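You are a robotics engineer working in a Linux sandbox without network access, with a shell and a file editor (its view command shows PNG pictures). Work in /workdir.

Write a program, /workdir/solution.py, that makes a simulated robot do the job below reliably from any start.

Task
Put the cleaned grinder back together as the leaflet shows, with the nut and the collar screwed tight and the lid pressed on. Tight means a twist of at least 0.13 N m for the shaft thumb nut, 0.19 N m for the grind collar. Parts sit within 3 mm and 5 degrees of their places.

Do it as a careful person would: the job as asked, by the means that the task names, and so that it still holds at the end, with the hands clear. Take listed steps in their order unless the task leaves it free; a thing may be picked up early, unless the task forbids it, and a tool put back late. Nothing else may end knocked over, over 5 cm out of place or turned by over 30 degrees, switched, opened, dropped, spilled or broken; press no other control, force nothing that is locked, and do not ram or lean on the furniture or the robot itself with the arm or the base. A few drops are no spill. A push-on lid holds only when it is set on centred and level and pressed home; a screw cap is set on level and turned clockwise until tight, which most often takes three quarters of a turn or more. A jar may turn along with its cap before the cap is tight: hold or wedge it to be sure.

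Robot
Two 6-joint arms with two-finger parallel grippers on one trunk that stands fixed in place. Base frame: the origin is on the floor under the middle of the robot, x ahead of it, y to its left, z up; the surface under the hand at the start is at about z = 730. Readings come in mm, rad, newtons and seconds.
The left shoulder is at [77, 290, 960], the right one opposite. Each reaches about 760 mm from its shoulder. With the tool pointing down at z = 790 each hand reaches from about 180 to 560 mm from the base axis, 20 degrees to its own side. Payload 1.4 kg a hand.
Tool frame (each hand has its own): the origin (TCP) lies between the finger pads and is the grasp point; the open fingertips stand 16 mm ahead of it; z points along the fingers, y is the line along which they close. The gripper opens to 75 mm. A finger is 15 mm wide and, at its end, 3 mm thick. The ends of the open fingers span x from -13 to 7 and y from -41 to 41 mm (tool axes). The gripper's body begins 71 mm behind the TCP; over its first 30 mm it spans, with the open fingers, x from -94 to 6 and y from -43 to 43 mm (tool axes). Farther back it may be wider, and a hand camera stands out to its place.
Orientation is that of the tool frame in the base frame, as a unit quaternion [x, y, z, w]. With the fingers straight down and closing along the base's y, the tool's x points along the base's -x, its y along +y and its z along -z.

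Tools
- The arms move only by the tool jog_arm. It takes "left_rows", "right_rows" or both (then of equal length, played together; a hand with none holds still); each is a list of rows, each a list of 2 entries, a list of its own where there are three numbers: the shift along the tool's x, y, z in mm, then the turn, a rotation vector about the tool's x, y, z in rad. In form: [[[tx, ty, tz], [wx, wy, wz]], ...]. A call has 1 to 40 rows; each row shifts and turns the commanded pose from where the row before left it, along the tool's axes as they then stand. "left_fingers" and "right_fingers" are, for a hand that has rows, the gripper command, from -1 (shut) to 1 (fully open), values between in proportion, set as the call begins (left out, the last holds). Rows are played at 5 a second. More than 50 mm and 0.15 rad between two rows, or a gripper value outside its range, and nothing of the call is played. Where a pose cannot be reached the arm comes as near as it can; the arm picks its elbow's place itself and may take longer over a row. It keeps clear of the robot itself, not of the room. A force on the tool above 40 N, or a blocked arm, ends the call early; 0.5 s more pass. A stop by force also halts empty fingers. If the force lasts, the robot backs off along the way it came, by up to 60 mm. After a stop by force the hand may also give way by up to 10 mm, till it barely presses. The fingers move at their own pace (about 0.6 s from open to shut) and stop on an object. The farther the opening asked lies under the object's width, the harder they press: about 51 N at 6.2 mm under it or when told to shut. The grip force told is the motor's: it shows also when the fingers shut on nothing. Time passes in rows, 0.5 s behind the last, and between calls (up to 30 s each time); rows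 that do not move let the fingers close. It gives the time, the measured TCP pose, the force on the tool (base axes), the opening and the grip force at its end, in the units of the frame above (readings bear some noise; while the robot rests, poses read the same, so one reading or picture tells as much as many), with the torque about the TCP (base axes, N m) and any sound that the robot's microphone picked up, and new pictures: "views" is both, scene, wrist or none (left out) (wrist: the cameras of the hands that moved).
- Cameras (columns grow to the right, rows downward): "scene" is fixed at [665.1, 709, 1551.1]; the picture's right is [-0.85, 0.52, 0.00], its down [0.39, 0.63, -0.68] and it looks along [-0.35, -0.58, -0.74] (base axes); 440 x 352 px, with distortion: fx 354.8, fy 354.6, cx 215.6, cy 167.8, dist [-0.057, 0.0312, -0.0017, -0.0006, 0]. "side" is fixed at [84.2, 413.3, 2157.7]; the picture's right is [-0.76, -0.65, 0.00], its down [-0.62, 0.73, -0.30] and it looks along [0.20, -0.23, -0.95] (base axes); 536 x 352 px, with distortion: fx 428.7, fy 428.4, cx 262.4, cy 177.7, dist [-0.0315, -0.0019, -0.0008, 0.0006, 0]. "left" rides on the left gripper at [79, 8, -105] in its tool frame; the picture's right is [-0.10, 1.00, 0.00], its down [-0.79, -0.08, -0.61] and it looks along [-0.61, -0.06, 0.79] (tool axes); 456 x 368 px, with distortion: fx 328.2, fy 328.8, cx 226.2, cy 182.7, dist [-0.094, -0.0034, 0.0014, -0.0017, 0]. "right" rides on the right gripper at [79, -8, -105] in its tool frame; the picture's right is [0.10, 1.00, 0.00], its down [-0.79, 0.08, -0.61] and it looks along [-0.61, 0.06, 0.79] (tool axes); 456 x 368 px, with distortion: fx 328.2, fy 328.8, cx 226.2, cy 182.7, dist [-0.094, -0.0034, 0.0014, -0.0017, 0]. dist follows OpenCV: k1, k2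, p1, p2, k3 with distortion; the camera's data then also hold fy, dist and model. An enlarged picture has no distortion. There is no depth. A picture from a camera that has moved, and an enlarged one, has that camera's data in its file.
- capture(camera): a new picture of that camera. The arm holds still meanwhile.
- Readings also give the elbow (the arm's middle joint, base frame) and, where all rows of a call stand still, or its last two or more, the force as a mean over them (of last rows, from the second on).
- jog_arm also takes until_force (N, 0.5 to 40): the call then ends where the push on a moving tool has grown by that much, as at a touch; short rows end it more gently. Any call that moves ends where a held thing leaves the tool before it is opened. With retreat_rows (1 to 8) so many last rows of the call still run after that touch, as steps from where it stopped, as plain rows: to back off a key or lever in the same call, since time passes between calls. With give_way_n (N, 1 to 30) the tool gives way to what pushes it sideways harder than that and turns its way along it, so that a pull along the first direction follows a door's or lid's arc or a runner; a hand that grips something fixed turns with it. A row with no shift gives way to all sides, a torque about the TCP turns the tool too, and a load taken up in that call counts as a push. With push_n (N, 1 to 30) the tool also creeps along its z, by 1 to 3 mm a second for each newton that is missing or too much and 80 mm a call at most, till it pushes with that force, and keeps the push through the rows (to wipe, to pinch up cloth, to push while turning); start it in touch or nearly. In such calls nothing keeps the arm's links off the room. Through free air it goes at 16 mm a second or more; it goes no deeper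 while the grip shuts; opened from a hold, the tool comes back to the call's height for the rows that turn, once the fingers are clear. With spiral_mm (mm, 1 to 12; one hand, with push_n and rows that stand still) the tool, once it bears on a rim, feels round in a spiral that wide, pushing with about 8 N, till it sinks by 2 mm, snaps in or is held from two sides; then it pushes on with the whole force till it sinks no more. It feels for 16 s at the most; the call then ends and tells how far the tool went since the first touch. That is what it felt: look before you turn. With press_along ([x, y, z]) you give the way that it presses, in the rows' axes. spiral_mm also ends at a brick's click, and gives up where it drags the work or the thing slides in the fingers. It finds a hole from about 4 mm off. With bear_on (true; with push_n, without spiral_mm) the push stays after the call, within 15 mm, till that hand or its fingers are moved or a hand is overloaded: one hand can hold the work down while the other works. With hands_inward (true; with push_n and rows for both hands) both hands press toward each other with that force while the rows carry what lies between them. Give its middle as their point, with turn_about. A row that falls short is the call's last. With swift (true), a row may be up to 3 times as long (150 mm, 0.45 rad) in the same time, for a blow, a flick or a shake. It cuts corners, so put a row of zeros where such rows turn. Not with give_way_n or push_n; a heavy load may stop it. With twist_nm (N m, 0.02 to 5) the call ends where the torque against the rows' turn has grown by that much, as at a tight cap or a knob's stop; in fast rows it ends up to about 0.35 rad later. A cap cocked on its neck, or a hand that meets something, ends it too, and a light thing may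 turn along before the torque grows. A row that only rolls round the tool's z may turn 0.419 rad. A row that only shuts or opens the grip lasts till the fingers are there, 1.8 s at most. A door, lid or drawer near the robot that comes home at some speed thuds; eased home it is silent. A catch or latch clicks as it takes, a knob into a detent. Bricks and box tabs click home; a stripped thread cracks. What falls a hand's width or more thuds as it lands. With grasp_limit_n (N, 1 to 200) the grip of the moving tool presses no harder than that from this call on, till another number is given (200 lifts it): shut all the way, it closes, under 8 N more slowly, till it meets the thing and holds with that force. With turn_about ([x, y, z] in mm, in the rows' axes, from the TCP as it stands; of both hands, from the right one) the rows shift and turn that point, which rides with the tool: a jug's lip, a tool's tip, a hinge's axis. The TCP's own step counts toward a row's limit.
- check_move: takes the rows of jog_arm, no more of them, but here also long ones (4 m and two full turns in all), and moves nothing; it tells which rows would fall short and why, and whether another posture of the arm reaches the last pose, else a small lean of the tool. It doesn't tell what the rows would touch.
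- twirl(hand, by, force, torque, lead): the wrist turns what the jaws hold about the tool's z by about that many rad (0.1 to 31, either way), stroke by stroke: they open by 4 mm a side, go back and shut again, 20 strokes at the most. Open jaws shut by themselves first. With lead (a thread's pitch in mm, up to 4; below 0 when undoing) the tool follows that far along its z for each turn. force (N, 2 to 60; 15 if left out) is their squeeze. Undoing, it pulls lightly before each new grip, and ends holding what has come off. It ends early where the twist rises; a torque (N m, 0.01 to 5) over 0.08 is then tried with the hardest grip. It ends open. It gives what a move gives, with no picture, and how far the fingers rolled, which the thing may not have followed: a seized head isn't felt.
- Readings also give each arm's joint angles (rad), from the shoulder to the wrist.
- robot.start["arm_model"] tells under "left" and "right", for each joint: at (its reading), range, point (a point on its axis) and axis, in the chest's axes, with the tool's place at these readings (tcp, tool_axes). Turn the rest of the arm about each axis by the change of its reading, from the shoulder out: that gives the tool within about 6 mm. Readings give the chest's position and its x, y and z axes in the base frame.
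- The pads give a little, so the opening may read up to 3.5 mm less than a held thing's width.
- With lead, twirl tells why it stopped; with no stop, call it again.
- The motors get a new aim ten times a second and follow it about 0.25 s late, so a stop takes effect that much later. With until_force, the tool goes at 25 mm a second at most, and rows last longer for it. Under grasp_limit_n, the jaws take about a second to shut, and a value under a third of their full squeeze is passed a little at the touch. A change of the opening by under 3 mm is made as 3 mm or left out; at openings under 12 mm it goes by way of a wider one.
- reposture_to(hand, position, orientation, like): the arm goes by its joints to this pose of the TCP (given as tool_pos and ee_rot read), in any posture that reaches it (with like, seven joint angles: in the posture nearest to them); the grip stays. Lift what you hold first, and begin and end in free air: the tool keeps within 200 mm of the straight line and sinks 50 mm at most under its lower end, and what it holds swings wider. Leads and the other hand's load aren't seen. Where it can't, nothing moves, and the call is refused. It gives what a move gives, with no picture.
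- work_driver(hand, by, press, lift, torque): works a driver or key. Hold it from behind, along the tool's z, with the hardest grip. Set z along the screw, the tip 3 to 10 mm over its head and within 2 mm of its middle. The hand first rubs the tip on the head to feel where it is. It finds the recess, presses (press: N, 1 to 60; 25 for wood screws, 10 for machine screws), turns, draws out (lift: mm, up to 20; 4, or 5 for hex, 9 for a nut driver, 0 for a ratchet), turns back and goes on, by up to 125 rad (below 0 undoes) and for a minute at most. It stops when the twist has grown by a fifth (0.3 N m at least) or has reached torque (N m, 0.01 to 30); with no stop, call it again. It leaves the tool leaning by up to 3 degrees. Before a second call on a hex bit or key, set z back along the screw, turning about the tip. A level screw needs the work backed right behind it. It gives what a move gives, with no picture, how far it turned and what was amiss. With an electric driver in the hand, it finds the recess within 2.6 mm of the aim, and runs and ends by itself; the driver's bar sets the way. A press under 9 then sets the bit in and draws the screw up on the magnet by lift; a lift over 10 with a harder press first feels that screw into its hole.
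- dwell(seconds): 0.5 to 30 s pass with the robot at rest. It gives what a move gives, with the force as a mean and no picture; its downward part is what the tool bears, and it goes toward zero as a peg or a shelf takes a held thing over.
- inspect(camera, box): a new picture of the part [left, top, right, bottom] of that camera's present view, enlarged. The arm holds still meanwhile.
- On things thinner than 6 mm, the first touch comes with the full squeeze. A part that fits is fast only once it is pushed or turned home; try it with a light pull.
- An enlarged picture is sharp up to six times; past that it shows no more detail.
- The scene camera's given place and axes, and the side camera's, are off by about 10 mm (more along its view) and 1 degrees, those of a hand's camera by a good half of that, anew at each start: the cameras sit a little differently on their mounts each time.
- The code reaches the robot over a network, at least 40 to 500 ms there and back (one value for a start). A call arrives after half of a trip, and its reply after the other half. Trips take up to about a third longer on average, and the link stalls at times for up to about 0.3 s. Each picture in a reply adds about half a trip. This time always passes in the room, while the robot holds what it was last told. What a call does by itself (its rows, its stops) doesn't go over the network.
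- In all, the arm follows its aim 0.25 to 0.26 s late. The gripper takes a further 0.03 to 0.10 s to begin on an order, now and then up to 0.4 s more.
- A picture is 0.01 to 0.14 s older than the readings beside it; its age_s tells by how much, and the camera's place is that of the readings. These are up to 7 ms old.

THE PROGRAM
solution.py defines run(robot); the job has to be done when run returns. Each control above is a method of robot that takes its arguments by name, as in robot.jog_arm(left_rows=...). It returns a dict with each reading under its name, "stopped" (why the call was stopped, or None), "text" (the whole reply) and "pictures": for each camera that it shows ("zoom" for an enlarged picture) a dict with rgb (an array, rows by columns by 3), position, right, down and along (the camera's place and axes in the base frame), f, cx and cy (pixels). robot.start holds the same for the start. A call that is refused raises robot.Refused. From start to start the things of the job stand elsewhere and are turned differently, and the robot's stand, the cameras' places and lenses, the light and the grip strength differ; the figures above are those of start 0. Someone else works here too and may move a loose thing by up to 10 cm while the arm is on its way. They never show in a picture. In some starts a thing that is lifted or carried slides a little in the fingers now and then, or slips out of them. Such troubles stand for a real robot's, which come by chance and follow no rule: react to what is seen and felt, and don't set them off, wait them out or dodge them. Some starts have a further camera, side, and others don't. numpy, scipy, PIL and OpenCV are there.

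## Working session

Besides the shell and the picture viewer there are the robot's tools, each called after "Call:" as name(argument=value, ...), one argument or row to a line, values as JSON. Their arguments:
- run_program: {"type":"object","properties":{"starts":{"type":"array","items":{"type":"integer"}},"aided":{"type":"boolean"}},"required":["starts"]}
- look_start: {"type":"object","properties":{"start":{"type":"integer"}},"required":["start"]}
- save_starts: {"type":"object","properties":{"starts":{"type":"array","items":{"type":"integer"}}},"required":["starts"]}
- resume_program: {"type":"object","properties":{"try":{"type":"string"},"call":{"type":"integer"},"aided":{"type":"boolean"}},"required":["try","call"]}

Start 0 reads:
time: 0.0
left_tool_pos: [302.8, 135.9, 1011.7]
left_ee_rot: [0.0, 1.0, 0.004, -0.009]
left_contact_force: [-0.6, 0.5, -0.3]
left_wrist_torque: [0.03, 0.03, 0.01]
left_finger_gap: 75.0
left_grip_force: 0.1
left_joint angles: [0.518, 0.25, 0.0, 1.421, 1.491, 1.569, 0.518]
left_elbow: [133.9, 258.1, 1216.0]
right_tool_pos: [255.7, -97.6, 1011.9]
right_ee_rot: [-0.002, 1.0, -0.001, 0.002]
right_contact_force: [0.2, -0.8, -0.8]
right_wrist_torque: [-0.02, -0.01, 0.01]
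right_finger_gap: 75.0
right_grip_force: 0.0
right_joint angles: [0.703, 0.164, 0.0, 1.52, 1.456, 1.574, 0.7]
right_elbow: [108.1, -259.0, 1220.0]
chest position: [0.1, -0.2, 960.0]
chest axes: [[1.0, 0.0004, 0.0], [-0.0004, 1.0, 0.0], [0.0, 0.0, 1.0]]
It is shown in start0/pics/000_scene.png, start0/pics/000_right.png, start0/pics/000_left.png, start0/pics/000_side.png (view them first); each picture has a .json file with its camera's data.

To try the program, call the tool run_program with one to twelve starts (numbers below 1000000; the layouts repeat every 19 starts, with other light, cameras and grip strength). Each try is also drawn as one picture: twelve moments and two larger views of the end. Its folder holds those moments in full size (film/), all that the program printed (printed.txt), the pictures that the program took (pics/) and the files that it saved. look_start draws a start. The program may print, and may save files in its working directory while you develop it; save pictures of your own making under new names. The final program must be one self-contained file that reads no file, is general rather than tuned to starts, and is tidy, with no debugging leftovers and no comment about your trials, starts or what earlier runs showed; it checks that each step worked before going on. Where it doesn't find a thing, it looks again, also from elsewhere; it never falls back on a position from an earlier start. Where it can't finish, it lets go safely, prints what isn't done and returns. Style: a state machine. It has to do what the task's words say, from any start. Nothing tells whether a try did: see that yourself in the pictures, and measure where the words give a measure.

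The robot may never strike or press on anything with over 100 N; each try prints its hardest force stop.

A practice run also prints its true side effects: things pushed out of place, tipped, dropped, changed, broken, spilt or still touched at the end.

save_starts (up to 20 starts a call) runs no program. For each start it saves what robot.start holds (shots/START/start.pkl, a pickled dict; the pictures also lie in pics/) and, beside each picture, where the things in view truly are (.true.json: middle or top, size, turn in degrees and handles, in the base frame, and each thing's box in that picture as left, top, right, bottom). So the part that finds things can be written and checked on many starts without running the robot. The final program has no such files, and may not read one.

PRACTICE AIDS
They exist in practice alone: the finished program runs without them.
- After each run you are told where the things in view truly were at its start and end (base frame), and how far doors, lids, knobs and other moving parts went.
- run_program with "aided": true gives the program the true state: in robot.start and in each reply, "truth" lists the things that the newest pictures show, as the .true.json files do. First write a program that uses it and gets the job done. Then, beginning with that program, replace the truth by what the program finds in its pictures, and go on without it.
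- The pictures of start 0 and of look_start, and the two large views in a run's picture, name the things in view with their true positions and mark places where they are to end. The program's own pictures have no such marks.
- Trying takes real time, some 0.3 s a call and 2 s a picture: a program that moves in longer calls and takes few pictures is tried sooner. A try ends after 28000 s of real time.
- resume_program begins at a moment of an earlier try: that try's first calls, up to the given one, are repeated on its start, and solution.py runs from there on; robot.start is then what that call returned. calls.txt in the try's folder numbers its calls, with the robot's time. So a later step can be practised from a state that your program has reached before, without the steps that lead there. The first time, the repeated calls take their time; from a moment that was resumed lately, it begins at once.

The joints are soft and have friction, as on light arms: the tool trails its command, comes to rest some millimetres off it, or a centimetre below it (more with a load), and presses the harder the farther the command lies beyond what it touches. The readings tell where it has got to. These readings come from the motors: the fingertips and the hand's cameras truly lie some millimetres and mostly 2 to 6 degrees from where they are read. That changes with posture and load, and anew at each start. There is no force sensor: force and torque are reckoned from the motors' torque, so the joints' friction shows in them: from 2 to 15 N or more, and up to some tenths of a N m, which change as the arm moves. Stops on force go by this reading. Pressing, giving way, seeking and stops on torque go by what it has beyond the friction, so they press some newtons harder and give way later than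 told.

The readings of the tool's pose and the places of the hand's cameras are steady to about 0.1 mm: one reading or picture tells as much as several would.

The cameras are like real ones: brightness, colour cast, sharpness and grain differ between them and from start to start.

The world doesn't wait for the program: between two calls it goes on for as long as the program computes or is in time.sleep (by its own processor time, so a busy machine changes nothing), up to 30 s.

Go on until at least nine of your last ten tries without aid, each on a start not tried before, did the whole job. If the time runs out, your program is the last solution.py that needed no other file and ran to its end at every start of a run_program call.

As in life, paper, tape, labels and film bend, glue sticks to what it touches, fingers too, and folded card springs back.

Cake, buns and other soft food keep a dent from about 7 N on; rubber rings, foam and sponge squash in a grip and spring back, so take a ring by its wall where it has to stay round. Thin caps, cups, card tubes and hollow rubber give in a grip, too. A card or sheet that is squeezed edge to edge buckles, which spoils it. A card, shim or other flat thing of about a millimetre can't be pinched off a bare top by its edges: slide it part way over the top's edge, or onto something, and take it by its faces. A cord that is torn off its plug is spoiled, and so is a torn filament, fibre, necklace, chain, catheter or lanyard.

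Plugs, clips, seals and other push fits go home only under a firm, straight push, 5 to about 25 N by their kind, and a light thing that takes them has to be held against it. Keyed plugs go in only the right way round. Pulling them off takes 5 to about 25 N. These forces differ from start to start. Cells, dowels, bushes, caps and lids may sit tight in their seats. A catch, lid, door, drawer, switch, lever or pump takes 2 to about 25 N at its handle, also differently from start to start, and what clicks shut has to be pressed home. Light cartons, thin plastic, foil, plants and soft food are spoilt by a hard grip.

```bash
cd /workdir && ls -laR . | head -60 && nproc && free -g && python3 -c "import cv2, scipy, numpy, sys; print(cv2.__version__, scipy.__version__, numpy.__version__, sys.version)"
```

```text
.:
total 16
drwxr-xr-x  4 agent agent 4096 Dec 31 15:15 .
drwxr-xr-x 22 root  root  4096 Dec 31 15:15 ..
drwxr-xr-x  2 agent agent 4096 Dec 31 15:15 pics
drwxr-xr-x  3 agent agent 4096 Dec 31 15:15 start0

./pics:
total 8
drwxr-xr-x 2 agent agent 4096 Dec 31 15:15 .
drwxr-xr-x 4 agent agent 4096 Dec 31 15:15 ..

./start0:
total 12
drwxr-xr-x 3 agent agent 4096 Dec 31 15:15 .
drwxr-xr-x 4 agent agent 4096 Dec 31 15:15 ..
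drwxr-xr-x 2 agent agent 4096 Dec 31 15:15 pics

./start0/pics:
total 1012
drwxr-xr-x 2 agent agent   4096 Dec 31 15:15 .
drwxr-xr-x 3 agent agent   4096 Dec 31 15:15 ..
-rw-r--r-- 1 agent agent    275 Jan  1  1970 000_left.json
-rw-r--r-- 1 agent agent 224449 Jan  1  1970 000_left.png
-rw-r--r-- 1 agent agent    276 Jan  1  1970 000_right.json
-rw-r--r-- 1 agent agent 237042 Jan  1  1970 000_right.png
-rw-r--r-- 1 agent agent    275 Jan  1  1970 000_scene.json
-rw-r--r-- 1 agent agent 272221 Jan  1  1970 000_scene.png
-rw-r--r-- 1 agent agent    276 Jan  1  1970 000_side.json
-rw-r--r-- 1 agent agent 274403 Jan  1  1970 000_side.png
2
               total        used        free      shared  buff/cache   available
Mem:               3           0           3           0           0           3
Swap:              0           0           0
4.12.0 1.16.1 2.3.5 3.13.15 (main, Aug  5 2026, 12:25:43) [GCC 15.3.0]
```

View /workdir/start0/pics/000_scene.png

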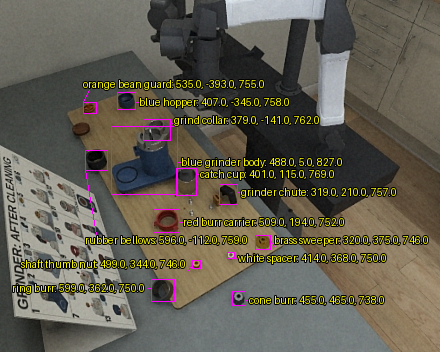

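View /workdir/start0/pics/000_right.png

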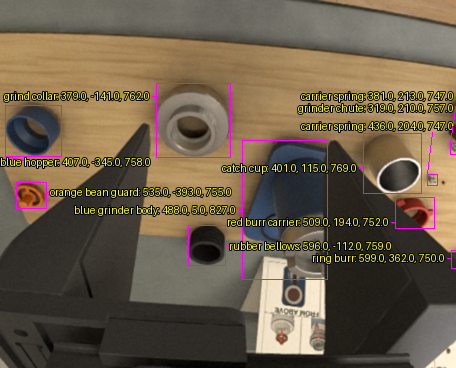

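View /workdir/start0/pics/000_left.png

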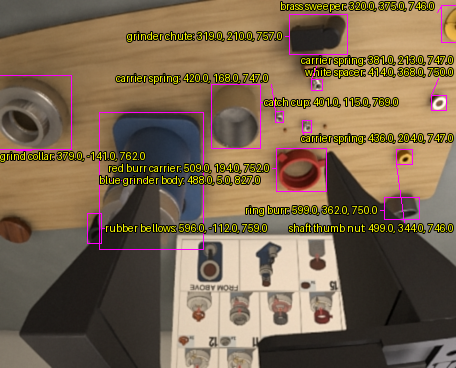

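View /workdir/start0/pics/000_side.png

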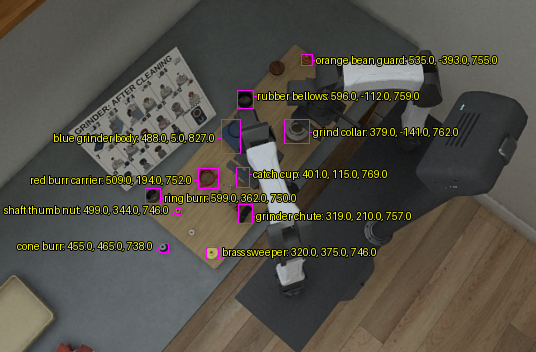

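Call:
save_starts(
  starts=[0,1,2,3,4,5,6,7,8,9,10,11,12,13,14,15,16,17,18],
)

```text
shots/0: start.pkl, pics/000_scene.true.json, pics/000_right.true.json, pics/000_left.true.json, pics/000_side.true.json
shots/1: start.pkl, pics/000_scene.true.json, pics/000_right.true.json, pics/000_left.true.json, pics/000_side.true.json
shots/2: start.pkl, pics/000_scene.true.json, pics/000_right.true.json, pics/000_left.true.json, pics/000_side.true.json
shots/3: start.pkl, pics/000_scene.true.json, pics/000_right.true.json, pics/000_left.true.json, pics/000_side.true.json
shots/4: start.pkl, pics/000_scene.true.json, pics/000_right.true.json, pics/000_left.true.json, pics/000_side.true.json
shots/5: start.pkl, pics/000_scene.true.json, pics/000_right.true.json, pics/000_left.true.json, pics/000_side.true.json
shots/6: start.pkl, pics/000_scene.true.json, pics/000_right.true.json, pics/000_left.true.json, pics/000_side.true.json
shots/7: start.pkl, pics/000_scene.true.json, pics/000_right.true.json, pics/000_left.true.json, pics/000_side.true.json
shots/8: start.pkl, pics/000_scene.true.json, pics/000_right.true.json, pics/000_left.true.json, pics/000_side.true.json
shots/9: start.pkl, pics/000_scene.true.json, pics/000_right.true.json, pics/000_left.true.json, pics/000_side.true.json
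shots/10: start.pkl, pics/000_scene.true.json, pics/000_right.true.json, pics/000_left.true.json, pics/000_side.true.json
shots/11: start.pkl, pics/000_scene.true.json, pics/000_right.true.json, pics/000_left.true.json, pics/000_side.true.json
shots/12: start.pkl, pics/000_scene.true.json, pics/000_right.true.json, pics/000_left.true.json, pics/000_side.true.json
shots/13: start.pkl, pics/000_scene.true.json, pics/000_right.true.json, pics/000_left.true.json, pics/000_side.true.json
shots/14: start.pkl, pics/000_scene.true.json, pics/000_right.true.json, pics/000_left.true.json, pics/000_side.true.json
shots/15: start.pkl, pics/000_scene.true.json, pics/000_right.true.json, pics/000_left.true.json, pics/000_side.true.json
shots/16: start.pkl, pics/000_scene.true.json, pics/000_right.true.json, pics/000_left.true.json, pics/000_side.true.json
shots/17: start.pkl, pics/000_scene.true.json, pics/000_right.true.json, pics/000_left.true.json, pics/000_side.true.json
shots/18: start.pkl, pics/000_scene.true.json, pics/000_right.true.json, pics/000_left.true.json, pics/000_side.true.json
```

```bash
cd /workdir && cat start0/pics/*.json; pip list 2>/dev/null | head -60; which gcc g++ cc
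```

```text
{"position": [224.4, 142.6, 1118.8], "right": [0.0974, 0.9952, 0.0058], "down": [0.798, -0.0816, 0.5971], "along": [0.5947, -0.0534, -0.8021], "f": 328.2, "cx": 226.2, "cy": 182.7, "fy": 328.8, "dist": [-0.094, -0.0034, 0.0014, -0.0017, 0], "model": "radial", "age_s": 0.046}{"position": [175.7, -105.0, 1115.5], "right": [-0.101, 0.9948, -0.0031], "down": [0.7854, 0.0817, 0.6136], "along": [0.6107, 0.0596, -0.7896], "f": 328.2, "cx": 226.2, "cy": 182.7, "fy": 328.8, "dist": [-0.094, -0.0034, 0.0014, -0.0017, 0], "model": "radial", "age_s": 0.039}{"position": [665.1, 709.0, 1551.1], "right": [-0.8528, 0.5223, 0.0], "down": [0.3851, 0.6287, -0.6757], "along": [-0.3529, -0.5762, -0.7372], "f": 354.8, "cx": 215.6, "cy": 167.8, "fy": 354.6, "dist": [-0.057, 0.0312, -0.0017, -0.0006, 0], "model": "radial", "age_s": 0.027}{"position": [84.2, 413.3, 2157.7], "right": [-0.7614, -0.6483, 0.0], "down": [-0.6175, 0.7253, -0.3042], "along": [0.1972, -0.2316, -0.9526], "f": 428.7, "cx": 262.4, "cy": 177.7, "fy": 428.4, "dist": [-0.0315, -0.0019, -0.0008, 0.0006, 0], "model": "radial", "age_s": 0.041}which: no gcc in (/usr/local/sbin:/usr/local/bin:/usr/sbin:/usr/bin:/sbin:/bin)
which: no g++ in (/usr/local/sbin:/usr/local/bin:/usr/sbin:/usr/bin:/sbin:/bin)
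which: no cc in (/usr/local/sbin:/usr/local/bin:/usr/sbin:/usr/bin:/sbin:/bin)
```

```bash
cd /workdir && ls shots/0 shots/0/pics && cat shots/0/pics/000_scene.true.json && python3 -c "
import pickle
d=pickle.load(open('shots/0/start.pkl','rb'))
for k,v in d.items():
    if k=='pictures':
        for c,p in v.items(): print(c,{a:(b if a!='rgb' else b.shape) for a,b in p.items()})
    else: print(k,':',v)
"; python3 -c "import sklearn" ; python3 -c "import torch"; python3 -c "import matplotlib"; python3 -c "import numba"; python3 -c "import mujoco"
```

```text
shots/0:
pics
start.pkl

shots/0/pics:
000_left.json
000_left.png
000_left.true.json
000_right.json
000_right.png
000_right.true.json
000_scene.json
000_scene.png
000_scene.true.json
000_side.json
000_side.png
000_side.true.json
{"time_s": 0.0, "things": [{"name": "blue grinder body", "centre": [488.0, 5.0, 827.0], "size": [110.0, 180.0, 174.0], "yaw": 82.0, "tilt": 0, "foot_top_z": [740.0, 914.0], "box": [111, 126, 177, 194]}, {"name": "catch cup", "centre": [401.0, 115.0, 769.0], "size": [53.0, 53.0, 58.0], "yaw": -82.0, "tilt": 0, "foot_top_z": [740.0, 798.0], "box": [176, 168, 196, 195]}, {"name": "grinder chute", "centre": [319.0, 210.0, 757.0], "size": [22.0, 50.0, 40.0], "yaw": -172.0, "tilt": 23, "foot_top_z": [729.0, 785.0], "box": [219, 184, 237, 204]}, {"name": "brass sweeper", "centre": [320.0, 375.0, 746.0], "size": [39.0, 39.0, 12.0], "yaw": 147.0, "tilt": 0, "foot_top_z": [740.0, 752.0], "box": [255, 235, 270, 249]}, {"name": "cone burr", "centre": [455.0, 465.0, 738.0], "size": [30.0, 30.0, 17.0], "yaw": -162.0, "tilt": 0, "foot_top_z": [730.0, 747.0], "box": [232, 291, 245, 305]}, {"name": "white spacer", "centre": [414.0, 368.0, 750.0], "size": [16.0, 16.0, 4.0], "yaw": -89.0, "tilt": 0, "foot_top_z":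 [748.0, 752.0], "box": [227, 252, 234, 258]}, {"name": "carrier spring", "centre": [436.0, 204.0, 747.0], "size": [9.0, 9.0, 14.0], "yaw": 21.0, "tilt": 0, "foot_top_z": [740.0, 754.0]}, {"name": "carrier spring", "centre": [381.0, 213.0, 747.0], "size": [9.0, 9.0, 14.0], "yaw": 127.0, "tilt": 0, "foot_top_z": [740.0, 754.0]}, {"name": "carrier spring", "centre": [420.0, 168.0, 747.0], "size": [9.0, 9.0, 14.0], "yaw": 62.0, "tilt": 0, "foot_top_z": [740.0, 754.0]}, {"name": "red burr carrier", "centre": [509.0, 194.0, 752.0], "size": [73.0, 67.0, 24.0], "yaw": -105.0, "tilt": 0, "foot_top_z": [740.0, 764.0], "box": [153, 209, 179, 232]}, {"name": "ring burr", "centre": [599.0, 362.0, 750.0], "size": [47.0, 47.0, 22.0], "yaw": 119.0, "tilt": 26, "foot_top_z": [726.0, 774.0], "box": [151, 279, 174, 301]}, {"name": "orange bean guard", "centre": [535.0, -393.0, 755.0], "size": [43.0, 43.0, 30.0], "yaw": -7.0, "tilt": 0, "foot_top_z": [740.0, 770.0], "box": [83, 102, 96, 113]}, {"name": "blue hopper", "centre": [407.0, -345.0, 758.0], "size": [57.0, 57.0, 36.0], "yaw": 101.0, "tilt": 0, "foot_top_z": [740.0, 776.0], "box": [117, 92, 135, 109]}, {"name": "rubber bellows", "centre": [596.0, -112.0, 759.0], "size": [56.0, 56.0, 38.0], "yaw": -8.0, "tilt": 0, "foot_top_z": [740.0, 778.0], "box": [85, 150, 107, 170]}, {"name": "shaft thumb nut", "centre": [499.0, 344.0, 746.0], "size": [18.0, 18.0, 12.0], "yaw": -7.0, "tilt": 0, "foot_top_z": [740.0, 752.0], "box": [192, 260, 200, 268]}, {"name": "grind collar", "centre": [379.0, -141.0, 762.0], "size": [87.0, 87.0, 45.0], "yaw": 137.0, "tilt": 0, "foot_top_z": [740.0, 785.0], "box": [143, 119, 170, 140]}]}stopped : None
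text : time: 0.0
left_tool_pos: [302.8, 135.9, 1011.7]
left_ee_rot: [0.0, 1.0, 0.004, -0.009]
left_contact_force: [-0.6, 0.5, -0.3]
left_wrist_torque: [0.03, 0.03, 0.01]
left_finger_gap: 75.0
left_grip_force: 0.1
left_joint angles: [0.518, 0.25, 0.0, 1.421, 1.491, 1.569, 0.518]
left_elbow: [133.9, 258.1, 1216.0]
right_tool_pos: [255.7, -97.6, 1011.9]
right_ee_rot: [-0.002, 1.0, -0.001, 0.002]
right_contact_force: [0.2, -0.8, -0.8]
right_wrist_torque: [-0.02, -0.01, 0.01]
right_finger_gap: 75.0
right_grip_force: 0.0
right_joint angles: [0.703, 0.164, 0.0, 1.52, 1.456, 1.574, 0.7]
right_elbow: [108.1, -259.0, 1220.0]
chest position: [0.1, -0.2, 960.0]
chest axes: [[1.0, 0.0004, 0.0], [-0.0004, 1.0, 0.0], [0.0, 0.0, 1.0]]
time : 0.0
left_tool_pos : [302.8, 135.9, 1011.7]
left_ee_rot : [0.0, 1.0, 0.004, -0.009]
left_contact_force : [-0.6, 0.5, -0.3]
left_wrist_torque : [0.03, 0.03, 0.01]
left_finger_gap : 75.0
left_grip_force : 0.1
left_joint angles : [0.518, 0.25, 0.0, 1.421, 1.491, 1.569, 0.518]
left_elbow : [133.9, 258.1, 1216.0]
right_tool_pos : [255.7, -97.6, 1011.9]
right_ee_rot : [-0.002, 1.0, -0.001, 0.002]
right_contact_force : [0.2, -0.8, -0.8]
right_wrist_torque : [-0.02, -0.01, 0.01]
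right_finger_gap : 75.0
right_grip_force : 0.0
right_joint angles : [0.703, 0.164, 0.0, 1.52, 1.456, 1.574, 0.7]
right_elbow : [108.1, -259.0, 1220.0]
chest position : [0.1, -0.2, 960.0]
chest axes : [[1.0, 0.0004, 0.0], [-0.0004, 1.0, 0.0], [0.0, 0.0, 1.0]]
scene {'position': array([ 665.1,  709. , 1551.1]), 'right': array([-0.8528,  0.5223,  0.    ]), 'down': array([ 0.3851,  0.6287, -0.6757]), 'along': array([-0.3529, -0.5762, -0.7372]), 'f': 354.8, 'cx': 215.6, 'cy': 167.8, 'fy': 354.6, 'dist': array([-0.057 ,  0.0312, -0.0017, -0.0006,  0.    ]), 'model': 'radial', 'age_s': 0.027, 'rgb': (352, 440, 3)}
right {'position': array([ 175.7, -105. , 1115.5]), 'right': array([-0.101 ,  0.9948, -0.0031]), 'down': array([0.7854, 0.0817, 0.6136]), 'along': array([ 0.6107,  0.0596, -0.7896]), 'f': 328.2, 'cx': 226.2, 'cy': 182.7, 'fy': 328.8, 'dist': array([-0.094 , -0.0034,  0.0014, -0.0017,  0.    ]), 'model': 'radial', 'age_s': 0.039, 'rgb': (368, 456, 3)}
left {'position': array([ 224.4,  142.6, 1118.8]), 'right': array([0.0974, 0.9952, 0.0058]), 'down': array([ 0.798 , -0.0816,  0.5971]), 'along': array([ 0.5947, -0.0534, -0.8021]), 'f': 328.2, 'cx': 226.2, 'cy': 182.7, 'fy': 328.8, 'dist': array([-0.094 , -0.0034,  0.0014, -0.0017,  0.    ]), 'model': 'radial', 'age_s': 0.046, 'rgb': (368, 456, 3)}
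side {'position': array([  84.2,  413.3, 2157.7]), 'right': array([-0.7614, -0.6483,  0.    ]), 'down': array([-0.6175,  0.7253, -0.3042]), 'along': array([ 0.1972, -0.2316, -0.9526]), 'f': 428.7, 'cx': 262.4, 'cy': 177.7, 'fy': 428.4, 'dist': array([-0.0315, -0.0019, -0.0008,  0.0006,  0.    ]), 'model': 'radial', 'age_s': 0.041, 'rgb': (352, 536, 3)}
arm_model : {'left': {'at': [0.51836, 0.24941, 0.0, 1.42105, 1.49051, 1.5694, 0.51889], 'range': [[-2.58309, 3.01942], [-1.53589, 2.05949], [0.0, 0.0], [0.03491, 3.05433], [-1.53589, 1.53589], [0.03491, 3.10669], [-2.05949, 2.05949]], 'point': [[60.0, 300.0, -40.9], [77.4, 290.1, 0.0], [77.4, 290.1, 0.0], [134.0, 257.8, 255.8], [350.9, 134.0, 291.2], [384.0, 115.2, 216.4], [349.0, 135.0, 181.9]], 'axis': [[0.0, 0.0, -1.0], [0.4955, 0.8686, 0.0], [0.0, 0.0, 0.0], [0.4955, 0.8686, 0.0], [0.4955, 0.8686, 0.0], [0.8684, -0.4954, -0.0194], [0.0176, -0.0084, 0.9998]], 'slides': [False, False, False, False, False, False, False], 'tcp': [302.7, 136.1, 51.7], 'tool_axes': [[-0.9998, -0.0004, 0.0176], [-0.0003, 1.0, 0.0084], [-0.0176, 0.0084, -0.9998]]}, 'right': {'at': [0.70372, 0.16458, 0.0, 1.51948, 1.45648, 1.57429, 0.70005], 'range': [[-2.58309, 3.01942], [-1.53589, 2.05949], [0.0, 0.0], [0.03491, 3.05433], [-1.53589, 1.53589], [0.03491, 3.10669], [-2.05949, 2.05949]], 'point': [[60.0, -300.0, -40.9], [75.2, -287.0, 0.0], [75.2, -287.0, 0.0], [108.2, -259.0, 260.4], [299.0, -97.1, 292.3], [329.2, -71.5, 218.4], [299.2, -97.2, 183.0]], 'axis': [[0.0, 0.0, 1.0], [-0.6471, 0.7624, 0.0], [0.0, 0.0, 0.0], [-0.6471, 0.7624, 0.0], [-0.6471, 0.7624, 0.0], [-0.7624, -0.6471, -0.001], [0.003, -0.0019, -1.0]], 'slides': [False, False, False, False, False, False, False], 'tcp': [255.5, -97.6, 51.9], 'tool_axes': [[-1.0, -0.0037, -0.003], [-0.0037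, 1.0, -0.002], [0.003, -0.0019, -1.0]]}}Traceback (most recent call last):
  File "<string>", line 1, in <module>
    import sklearn
ModuleNotFoundError: No module named 'sklearn'
Traceback (most recent call last):
  File "<string>", line 1, in <module>
    import torch
ModuleNotFoundError: No module named 'torch'
Traceback (most recent call last):
  File "<string>", line 1, in <module>
    import matplotlib
ModuleNotFoundError: No module named 'matplotlib'
Traceback (most recent call last):
  File "<string>", line 1, in <module>
    import numba
ModuleNotFoundError: No module named 'numba'
```

```bash
cd /workdir && python3 -c "
import json,glob
for s in range(19):
    seen={}
    out=[]
    for f in sorted(glob.glob(f'shots/{s}/pics/*.true.json')):
        for t in json.load(open(f))['things']:
            k=(t['name'],tuple(t['centre']))
            if k not in seen: seen[k]=t
    print('--- start',s)
    for k,t in sorted(seen.items()):
        print('  %-20s'%t['name'],[int(x) for x in t['centre']],[int(x) for x in t['size']],'yaw',int(t['yaw']),'tilt',t['tilt'],[int(x) for x in t['foot_top_z']], {a:b for a,b in t.items() if a not in ('name','centre','size','yaw','tilt','foot_top_z','box')} or '')
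" > truth_all.txt; head -110 truth_all.txt; wc truth_all.txt
```

```text
--- start 0
  blue grinder body    [488, 5, 827] [110, 180, 174] yaw 82 tilt 0 [740, 914] 
  blue hopper          [407, -345, 758] [57, 57, 36] yaw 101 tilt 0 [740, 776] 
  brass sweeper        [320, 375, 746] [39, 39, 12] yaw 147 tilt 0 [740, 752] 
  carrier spring       [381, 213, 747] [9, 9, 14] yaw 127 tilt 0 [740, 754] 
  carrier spring       [420, 168, 747] [9, 9, 14] yaw 62 tilt 0 [740, 754] 
  carrier spring       [436, 204, 747] [9, 9, 14] yaw 21 tilt 0 [740, 754] 
  catch cup            [401, 115, 769] [53, 53, 58] yaw -82 tilt 0 [740, 798] 
  cone burr            [455, 465, 738] [30, 30, 17] yaw -162 tilt 0 [730, 747] 
  grind collar         [379, -141, 762] [87, 87, 45] yaw 137 tilt 0 [740, 785] 
  grinder chute        [319, 210, 757] [22, 50, 40] yaw -172 tilt 23 [729, 785] 
  orange bean guard    [535, -393, 755] [43, 43, 30] yaw -7 tilt 0 [740, 770] 
  red burr carrier     [509, 194, 752] [73, 67, 24] yaw -105 tilt 0 [740, 764] 
  ring burr            [599, 362, 750] [47, 47, 22] yaw 119 tilt 26 [726, 774] 
  rubber bellows       [596, -112, 759] [56, 56, 38] yaw -8 tilt 0 [740, 778] 
  shaft thumb nut      [499, 344, 746] [18, 18, 12] yaw -7 tilt 0 [740, 752] 
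  white spacer         [414, 368, 750] [16, 16, 4] yaw -89 tilt 0 [748, 752] 
--- start 1
  blue grinder body    [506, -80, 827] [110, 180, 174] yaw 85 tilt 0 [740, 914] 
  blue hopper          [496, -428, 758] [57, 57, 36] yaw 83 tilt 0 [740, 776] 
  brass sweeper        [427, 218, 746] [39, 39, 12] yaw -147 tilt 0 [740, 752] 
  carrier spring       [520, 150, 747] [9, 9, 14] yaw 94 tilt 0 [740, 754] 
  carrier spring       [550, 28, 747] [9, 9, 14] yaw 59 tilt 0 [740, 754] 
  carrier spring       [555, 172, 747] [9, 9, 14] yaw 82 tilt 0 [740, 754] 
  catch cup            [453, 53, 769] [53, 53, 58] yaw -115 tilt 0 [740, 798] 
  cone burr            [379, 394, 738] [30, 30, 17] yaw -122 tilt 0 [730, 747] 
  grind collar         [498, -232, 762] [87, 87, 45] yaw 31 tilt 0 [740, 785] 
  grinder chute        [649, 15, 757] [22, 50, 40] yaw -4 tilt 23 [729, 785] 
  orange bean guard    [327, -365, 752] [43, 43, 30] yaw -28 tilt 21 [727, 776] 
  red burr carrier     [598, 114, 752] [73, 67, 24] yaw -90 tilt 0 [740, 764] 
  ring burr            [629, 206, 751] [47, 47, 22] yaw 149 tilt 0 [740, 762] 
  rubber bellows       [639, -256, 759] [56, 56, 38] yaw -32 tilt 0 [740, 778] 
  shaft thumb nut      [537, 375, 736] [18, 18, 12] yaw -30 tilt 0 [730, 742] 
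  white spacer         [477, 319, 750] [16, 16, 4] yaw -90 tilt 0 [748, 752] 
--- start 2
  blue grinder body    [336, -18, 822] [110, 180, 174] yaw -105 tilt 4 [729, 915] 
  blue hopper          [324, -309, 758] [57, 57, 36] yaw -168 tilt 0 [740, 776] 
  brass sweeper        [609, 326, 746] [39, 39, 12] yaw 51 tilt 0 [740, 752] 
  carrier spring       [426, 240, 747] [9, 9, 14] yaw 47 tilt 0 [740, 754] 
  carrier spring       [435, 164, 747] [9, 9, 14] yaw -15 tilt 0 [740, 754] 
  carrier spring       [488, 166, 747] [9, 9, 14] yaw -54 tilt 0 [740, 754] 
  catch cup            [499, 49, 769] [53, 53, 58] yaw -75 tilt 0 [740, 798] 
  cone burr            [598, 236, 748] [30, 30, 17] yaw -168 tilt 0 [740, 757] 
  grind collar         [365, -155, 762] [87, 87, 45] yaw -90 tilt 0 [740, 785] 
  grinder chute        [257, 111, 741] [22, 50, 40] yaw -151 tilt 90 [730, 752] 
  orange bean guard    [603, -283, 755] [43, 43, 30] yaw -24 tilt 0 [740, 770] 
  red burr carrier     [550, 165, 752] [73, 67, 24] yaw -90 tilt 0 [740, 764] 
  ring burr            [482, 381, 751] [47, 47, 22] yaw 176 tilt 0 [740, 762] 
  rubber bellows       [479, -175, 759] [56, 56, 38] yaw 61 tilt 0 [740, 778] 
  shaft thumb nut      [547, 401, 746] [18, 18, 12] yaw -128 tilt 0 [740, 752] 
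  white spacer         [430, 370, 750] [16, 16, 4] yaw -90 tilt 0 [748, 752] 
--- start 3
  blue grinder body    [286, 77, 822] [110, 180, 174] yaw -86 tilt 4 [729, 915] 
  blue hopper          [307, -318, 758] [57, 57, 36] yaw -91 tilt 0 [740, 776] 
  brass sweeper        [311, 603, 736] [39, 39, 12] yaw 32 tilt 0 [730, 742] 
  carrier spring       [434, 221, 747] [9, 9, 14] yaw 31 tilt 0 [740, 754] 
  carrier spring       [446, 339, 747] [9, 9, 14] yaw -164 tilt 0 [740, 754] 
  carrier spring       [499, 285, 747] [9, 9, 14] yaw 176 tilt 0 [740, 754] 
  catch cup            [345, 211, 769] [53, 53, 58] yaw 178 tilt 0 [740, 798] 
  cone burr            [230, 364, 744] [30, 30, 17] yaw -80 tilt 26 [729, 760] 
  grind collar         [462, 14, 762] [87, 87, 45] yaw 60 tilt 0 [740, 785] 
  grinder chute        [260, 258, 757] [22, 50, 40] yaw 22 tilt 23 [729, 785] 
  orange bean guard    [546, -207, 755] [43, 43, 30] yaw 74 tilt 0 [740, 770] 
  red burr carrier     [487, 222, 752] [73, 67, 24] yaw -89 tilt 0 [740, 764] 
  ring burr            [436, 512, 751] [47, 47, 22] yaw 156 tilt 0 [740, 762] 
  rubber bellows       [413, -107, 759] [56, 56, 38] yaw 75 tilt 0 [740, 778] 
  shaft thumb nut      [341, 422, 746] [18, 18, 12] yaw 95 tilt 0 [740, 752] 
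  white spacer         [380, 470, 750] [16, 16, 4] yaw -90 tilt 0 [748, 752] 
--- start 4
  blue grinder body    [545, -17, 827] [110, 180, 174] yaw -114 tilt 0 [740, 914] 
  blue hopper          [408, -414, 758] [57, 57, 36] yaw -35 tilt 0 [740, 776] 
  brass sweeper        [634, 361, 746] [39, 39, 12] yaw -16 tilt 0 [740, 752] 
  carrier spring       [479, 170, 747] [9, 9, 14] yaw -164 tilt 0 [740, 754] 
  carrier spring       [525, 143, 747] [9, 9, 14] yaw 38 tilt 0 [740, 754] 
  carrier spring       [530, 249, 747] [9, 9, 14] yaw -83 tilt 0 [740, 754] 
  catch cup            [450, 125, 769] [53, 53, 58] yaw -90 tilt 0 [740, 798] 
  cone burr            [411, 303, 748] [30, 30, 17] yaw -30 tilt 0 [740, 757] 
  grind collar         [454, -203, 762] [87, 87, 45] yaw 92 tilt 0 [740, 785] 
  grinder chute        [444, 210, 761] [22, 50, 40] yaw -90 tilt 3 [740, 782] 
  orange bean guard    [447, -292, 755] [43, 43, 30] yaw 88 tilt 0 [740, 770] 
  red burr carrier     [594, 188, 752] [73, 67, 24] yaw -7 tilt 0 [740, 764] 
  ring burr            [467, 458, 741] [47, 47, 22] yaw -64 tilt 0 [730, 752] 
  rubber bellows       [690, -176, 759] [56, 56, 38] yaw 77 tilt 0 [740, 778] 
  shaft thumb nut      [408, 244, 746] [18, 18, 12] yaw -179 tilt 0 [740, 752] 
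  white spacer         [530, 370, 750] [16, 16, 4] yaw -90 tilt 0 [748, 752] 
--- start 5
  blue grinder body    [477, 45, 827] [110, 180, 174] yaw -90 tilt 0 [740, 914] 
  blue hopper          [381, -303, 758] [57, 57, 36] yaw -18 tilt 0 [740, 776] 
  brass sweeper        [344, 427, 746] [39, 39, 12] yaw -87 tilt 0 [740, 752] 
  carrier spring       [476, 265, 747] [9, 9, 14] yaw -15 tilt 0 [740, 754] 
  carrier spring       [481, 300, 747] [9, 9, 14] yaw 26 tilt 0 [740, 754] 
  carrier spring       [544, 217, 747] [9, 9, 14] yaw -147 tilt 0 [740, 754] 
  catch cup            [429, 161, 769] [53, 53, 58] yaw -138 tilt 0 [740, 798] 
  cone burr            [566, 398, 748] [30, 30, 17] yaw 152 tilt 0 [740, 757] 
  grind collar         [415, -105, 762] [87, 87, 45] yaw -90 tilt 0 [740, 785] 
  grinder chute        [302, 195, 741] [22, 50, 40] yaw -177 tilt 90 [730, 752] 
  orange bean guard    [614, -284, 755] [43, 43, 30] yaw 63 tilt 0 [740, 770] 
  red burr carrier     [591, 156, 752] [73, 67, 24] yaw 93 tilt 0 [740, 764] 
  ring burr            [446, 487, 746] [47, 47, 22] yaw -177 tilt 14 [730, 763] 
  rubber bellows       [523, -169, 759] [56, 56, 38] yaw -166 tilt 0 [740, 778] 
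  shaft thumb nut      [508, 522, 736] [18, 18, 12] yaw 24 tilt 0 [730, 742] 
  white spacer         [480, 420, 750] [16, 16, 4] yaw -90 tilt 0 [748, 752] 
--- start 6
  blue grinder body    [536, -187, 822] [110, 180, 174] yaw -54 tilt 4 [729, 915] 
  blue hopper          [349, -457, 758] [57, 57, 36] yaw -18 tilt 0 [740, 776] 
  brass sweeper        [287, 251, 746] [39, 39, 12] yaw -81 tilt 0 [740, 752] 
  carrier spring       [358, 0, 747] [9, 9, 14] yaw 41 tilt 0 [740, 754] 
  carrier spring       [446, 70, 747] [9, 9, 14] yaw 45 tilt 0 [740, 754] 
  catch cup            [344, 59, 769] [53, 53, 58] yaw 174 tilt 0 [740, 798] 
  cone burr            [232, 196, 745] [30, 30, 17] yaw -6 tilt 30 [730, 760] 
  323  4393 24234 truth_all.txt
```

```bash
cd /workdir && mkdir -p tmp && python3 -c "
import cv2,numpy as np
for cam in ['scene','left','right','side']:
    ims=[cv2.imread(f'shots/{s}/pics/000_{cam}.png') for s in range(12)]
    ims=[cv2.resize(i,(456,368)) for i in ims]
    cv2.imwrite(f'tmp/m_{cam}.png',np.vstack([np.hstack(ims[i*4:i*4+4]) for i in range(3)]))
"
```

```text
(no output)
```

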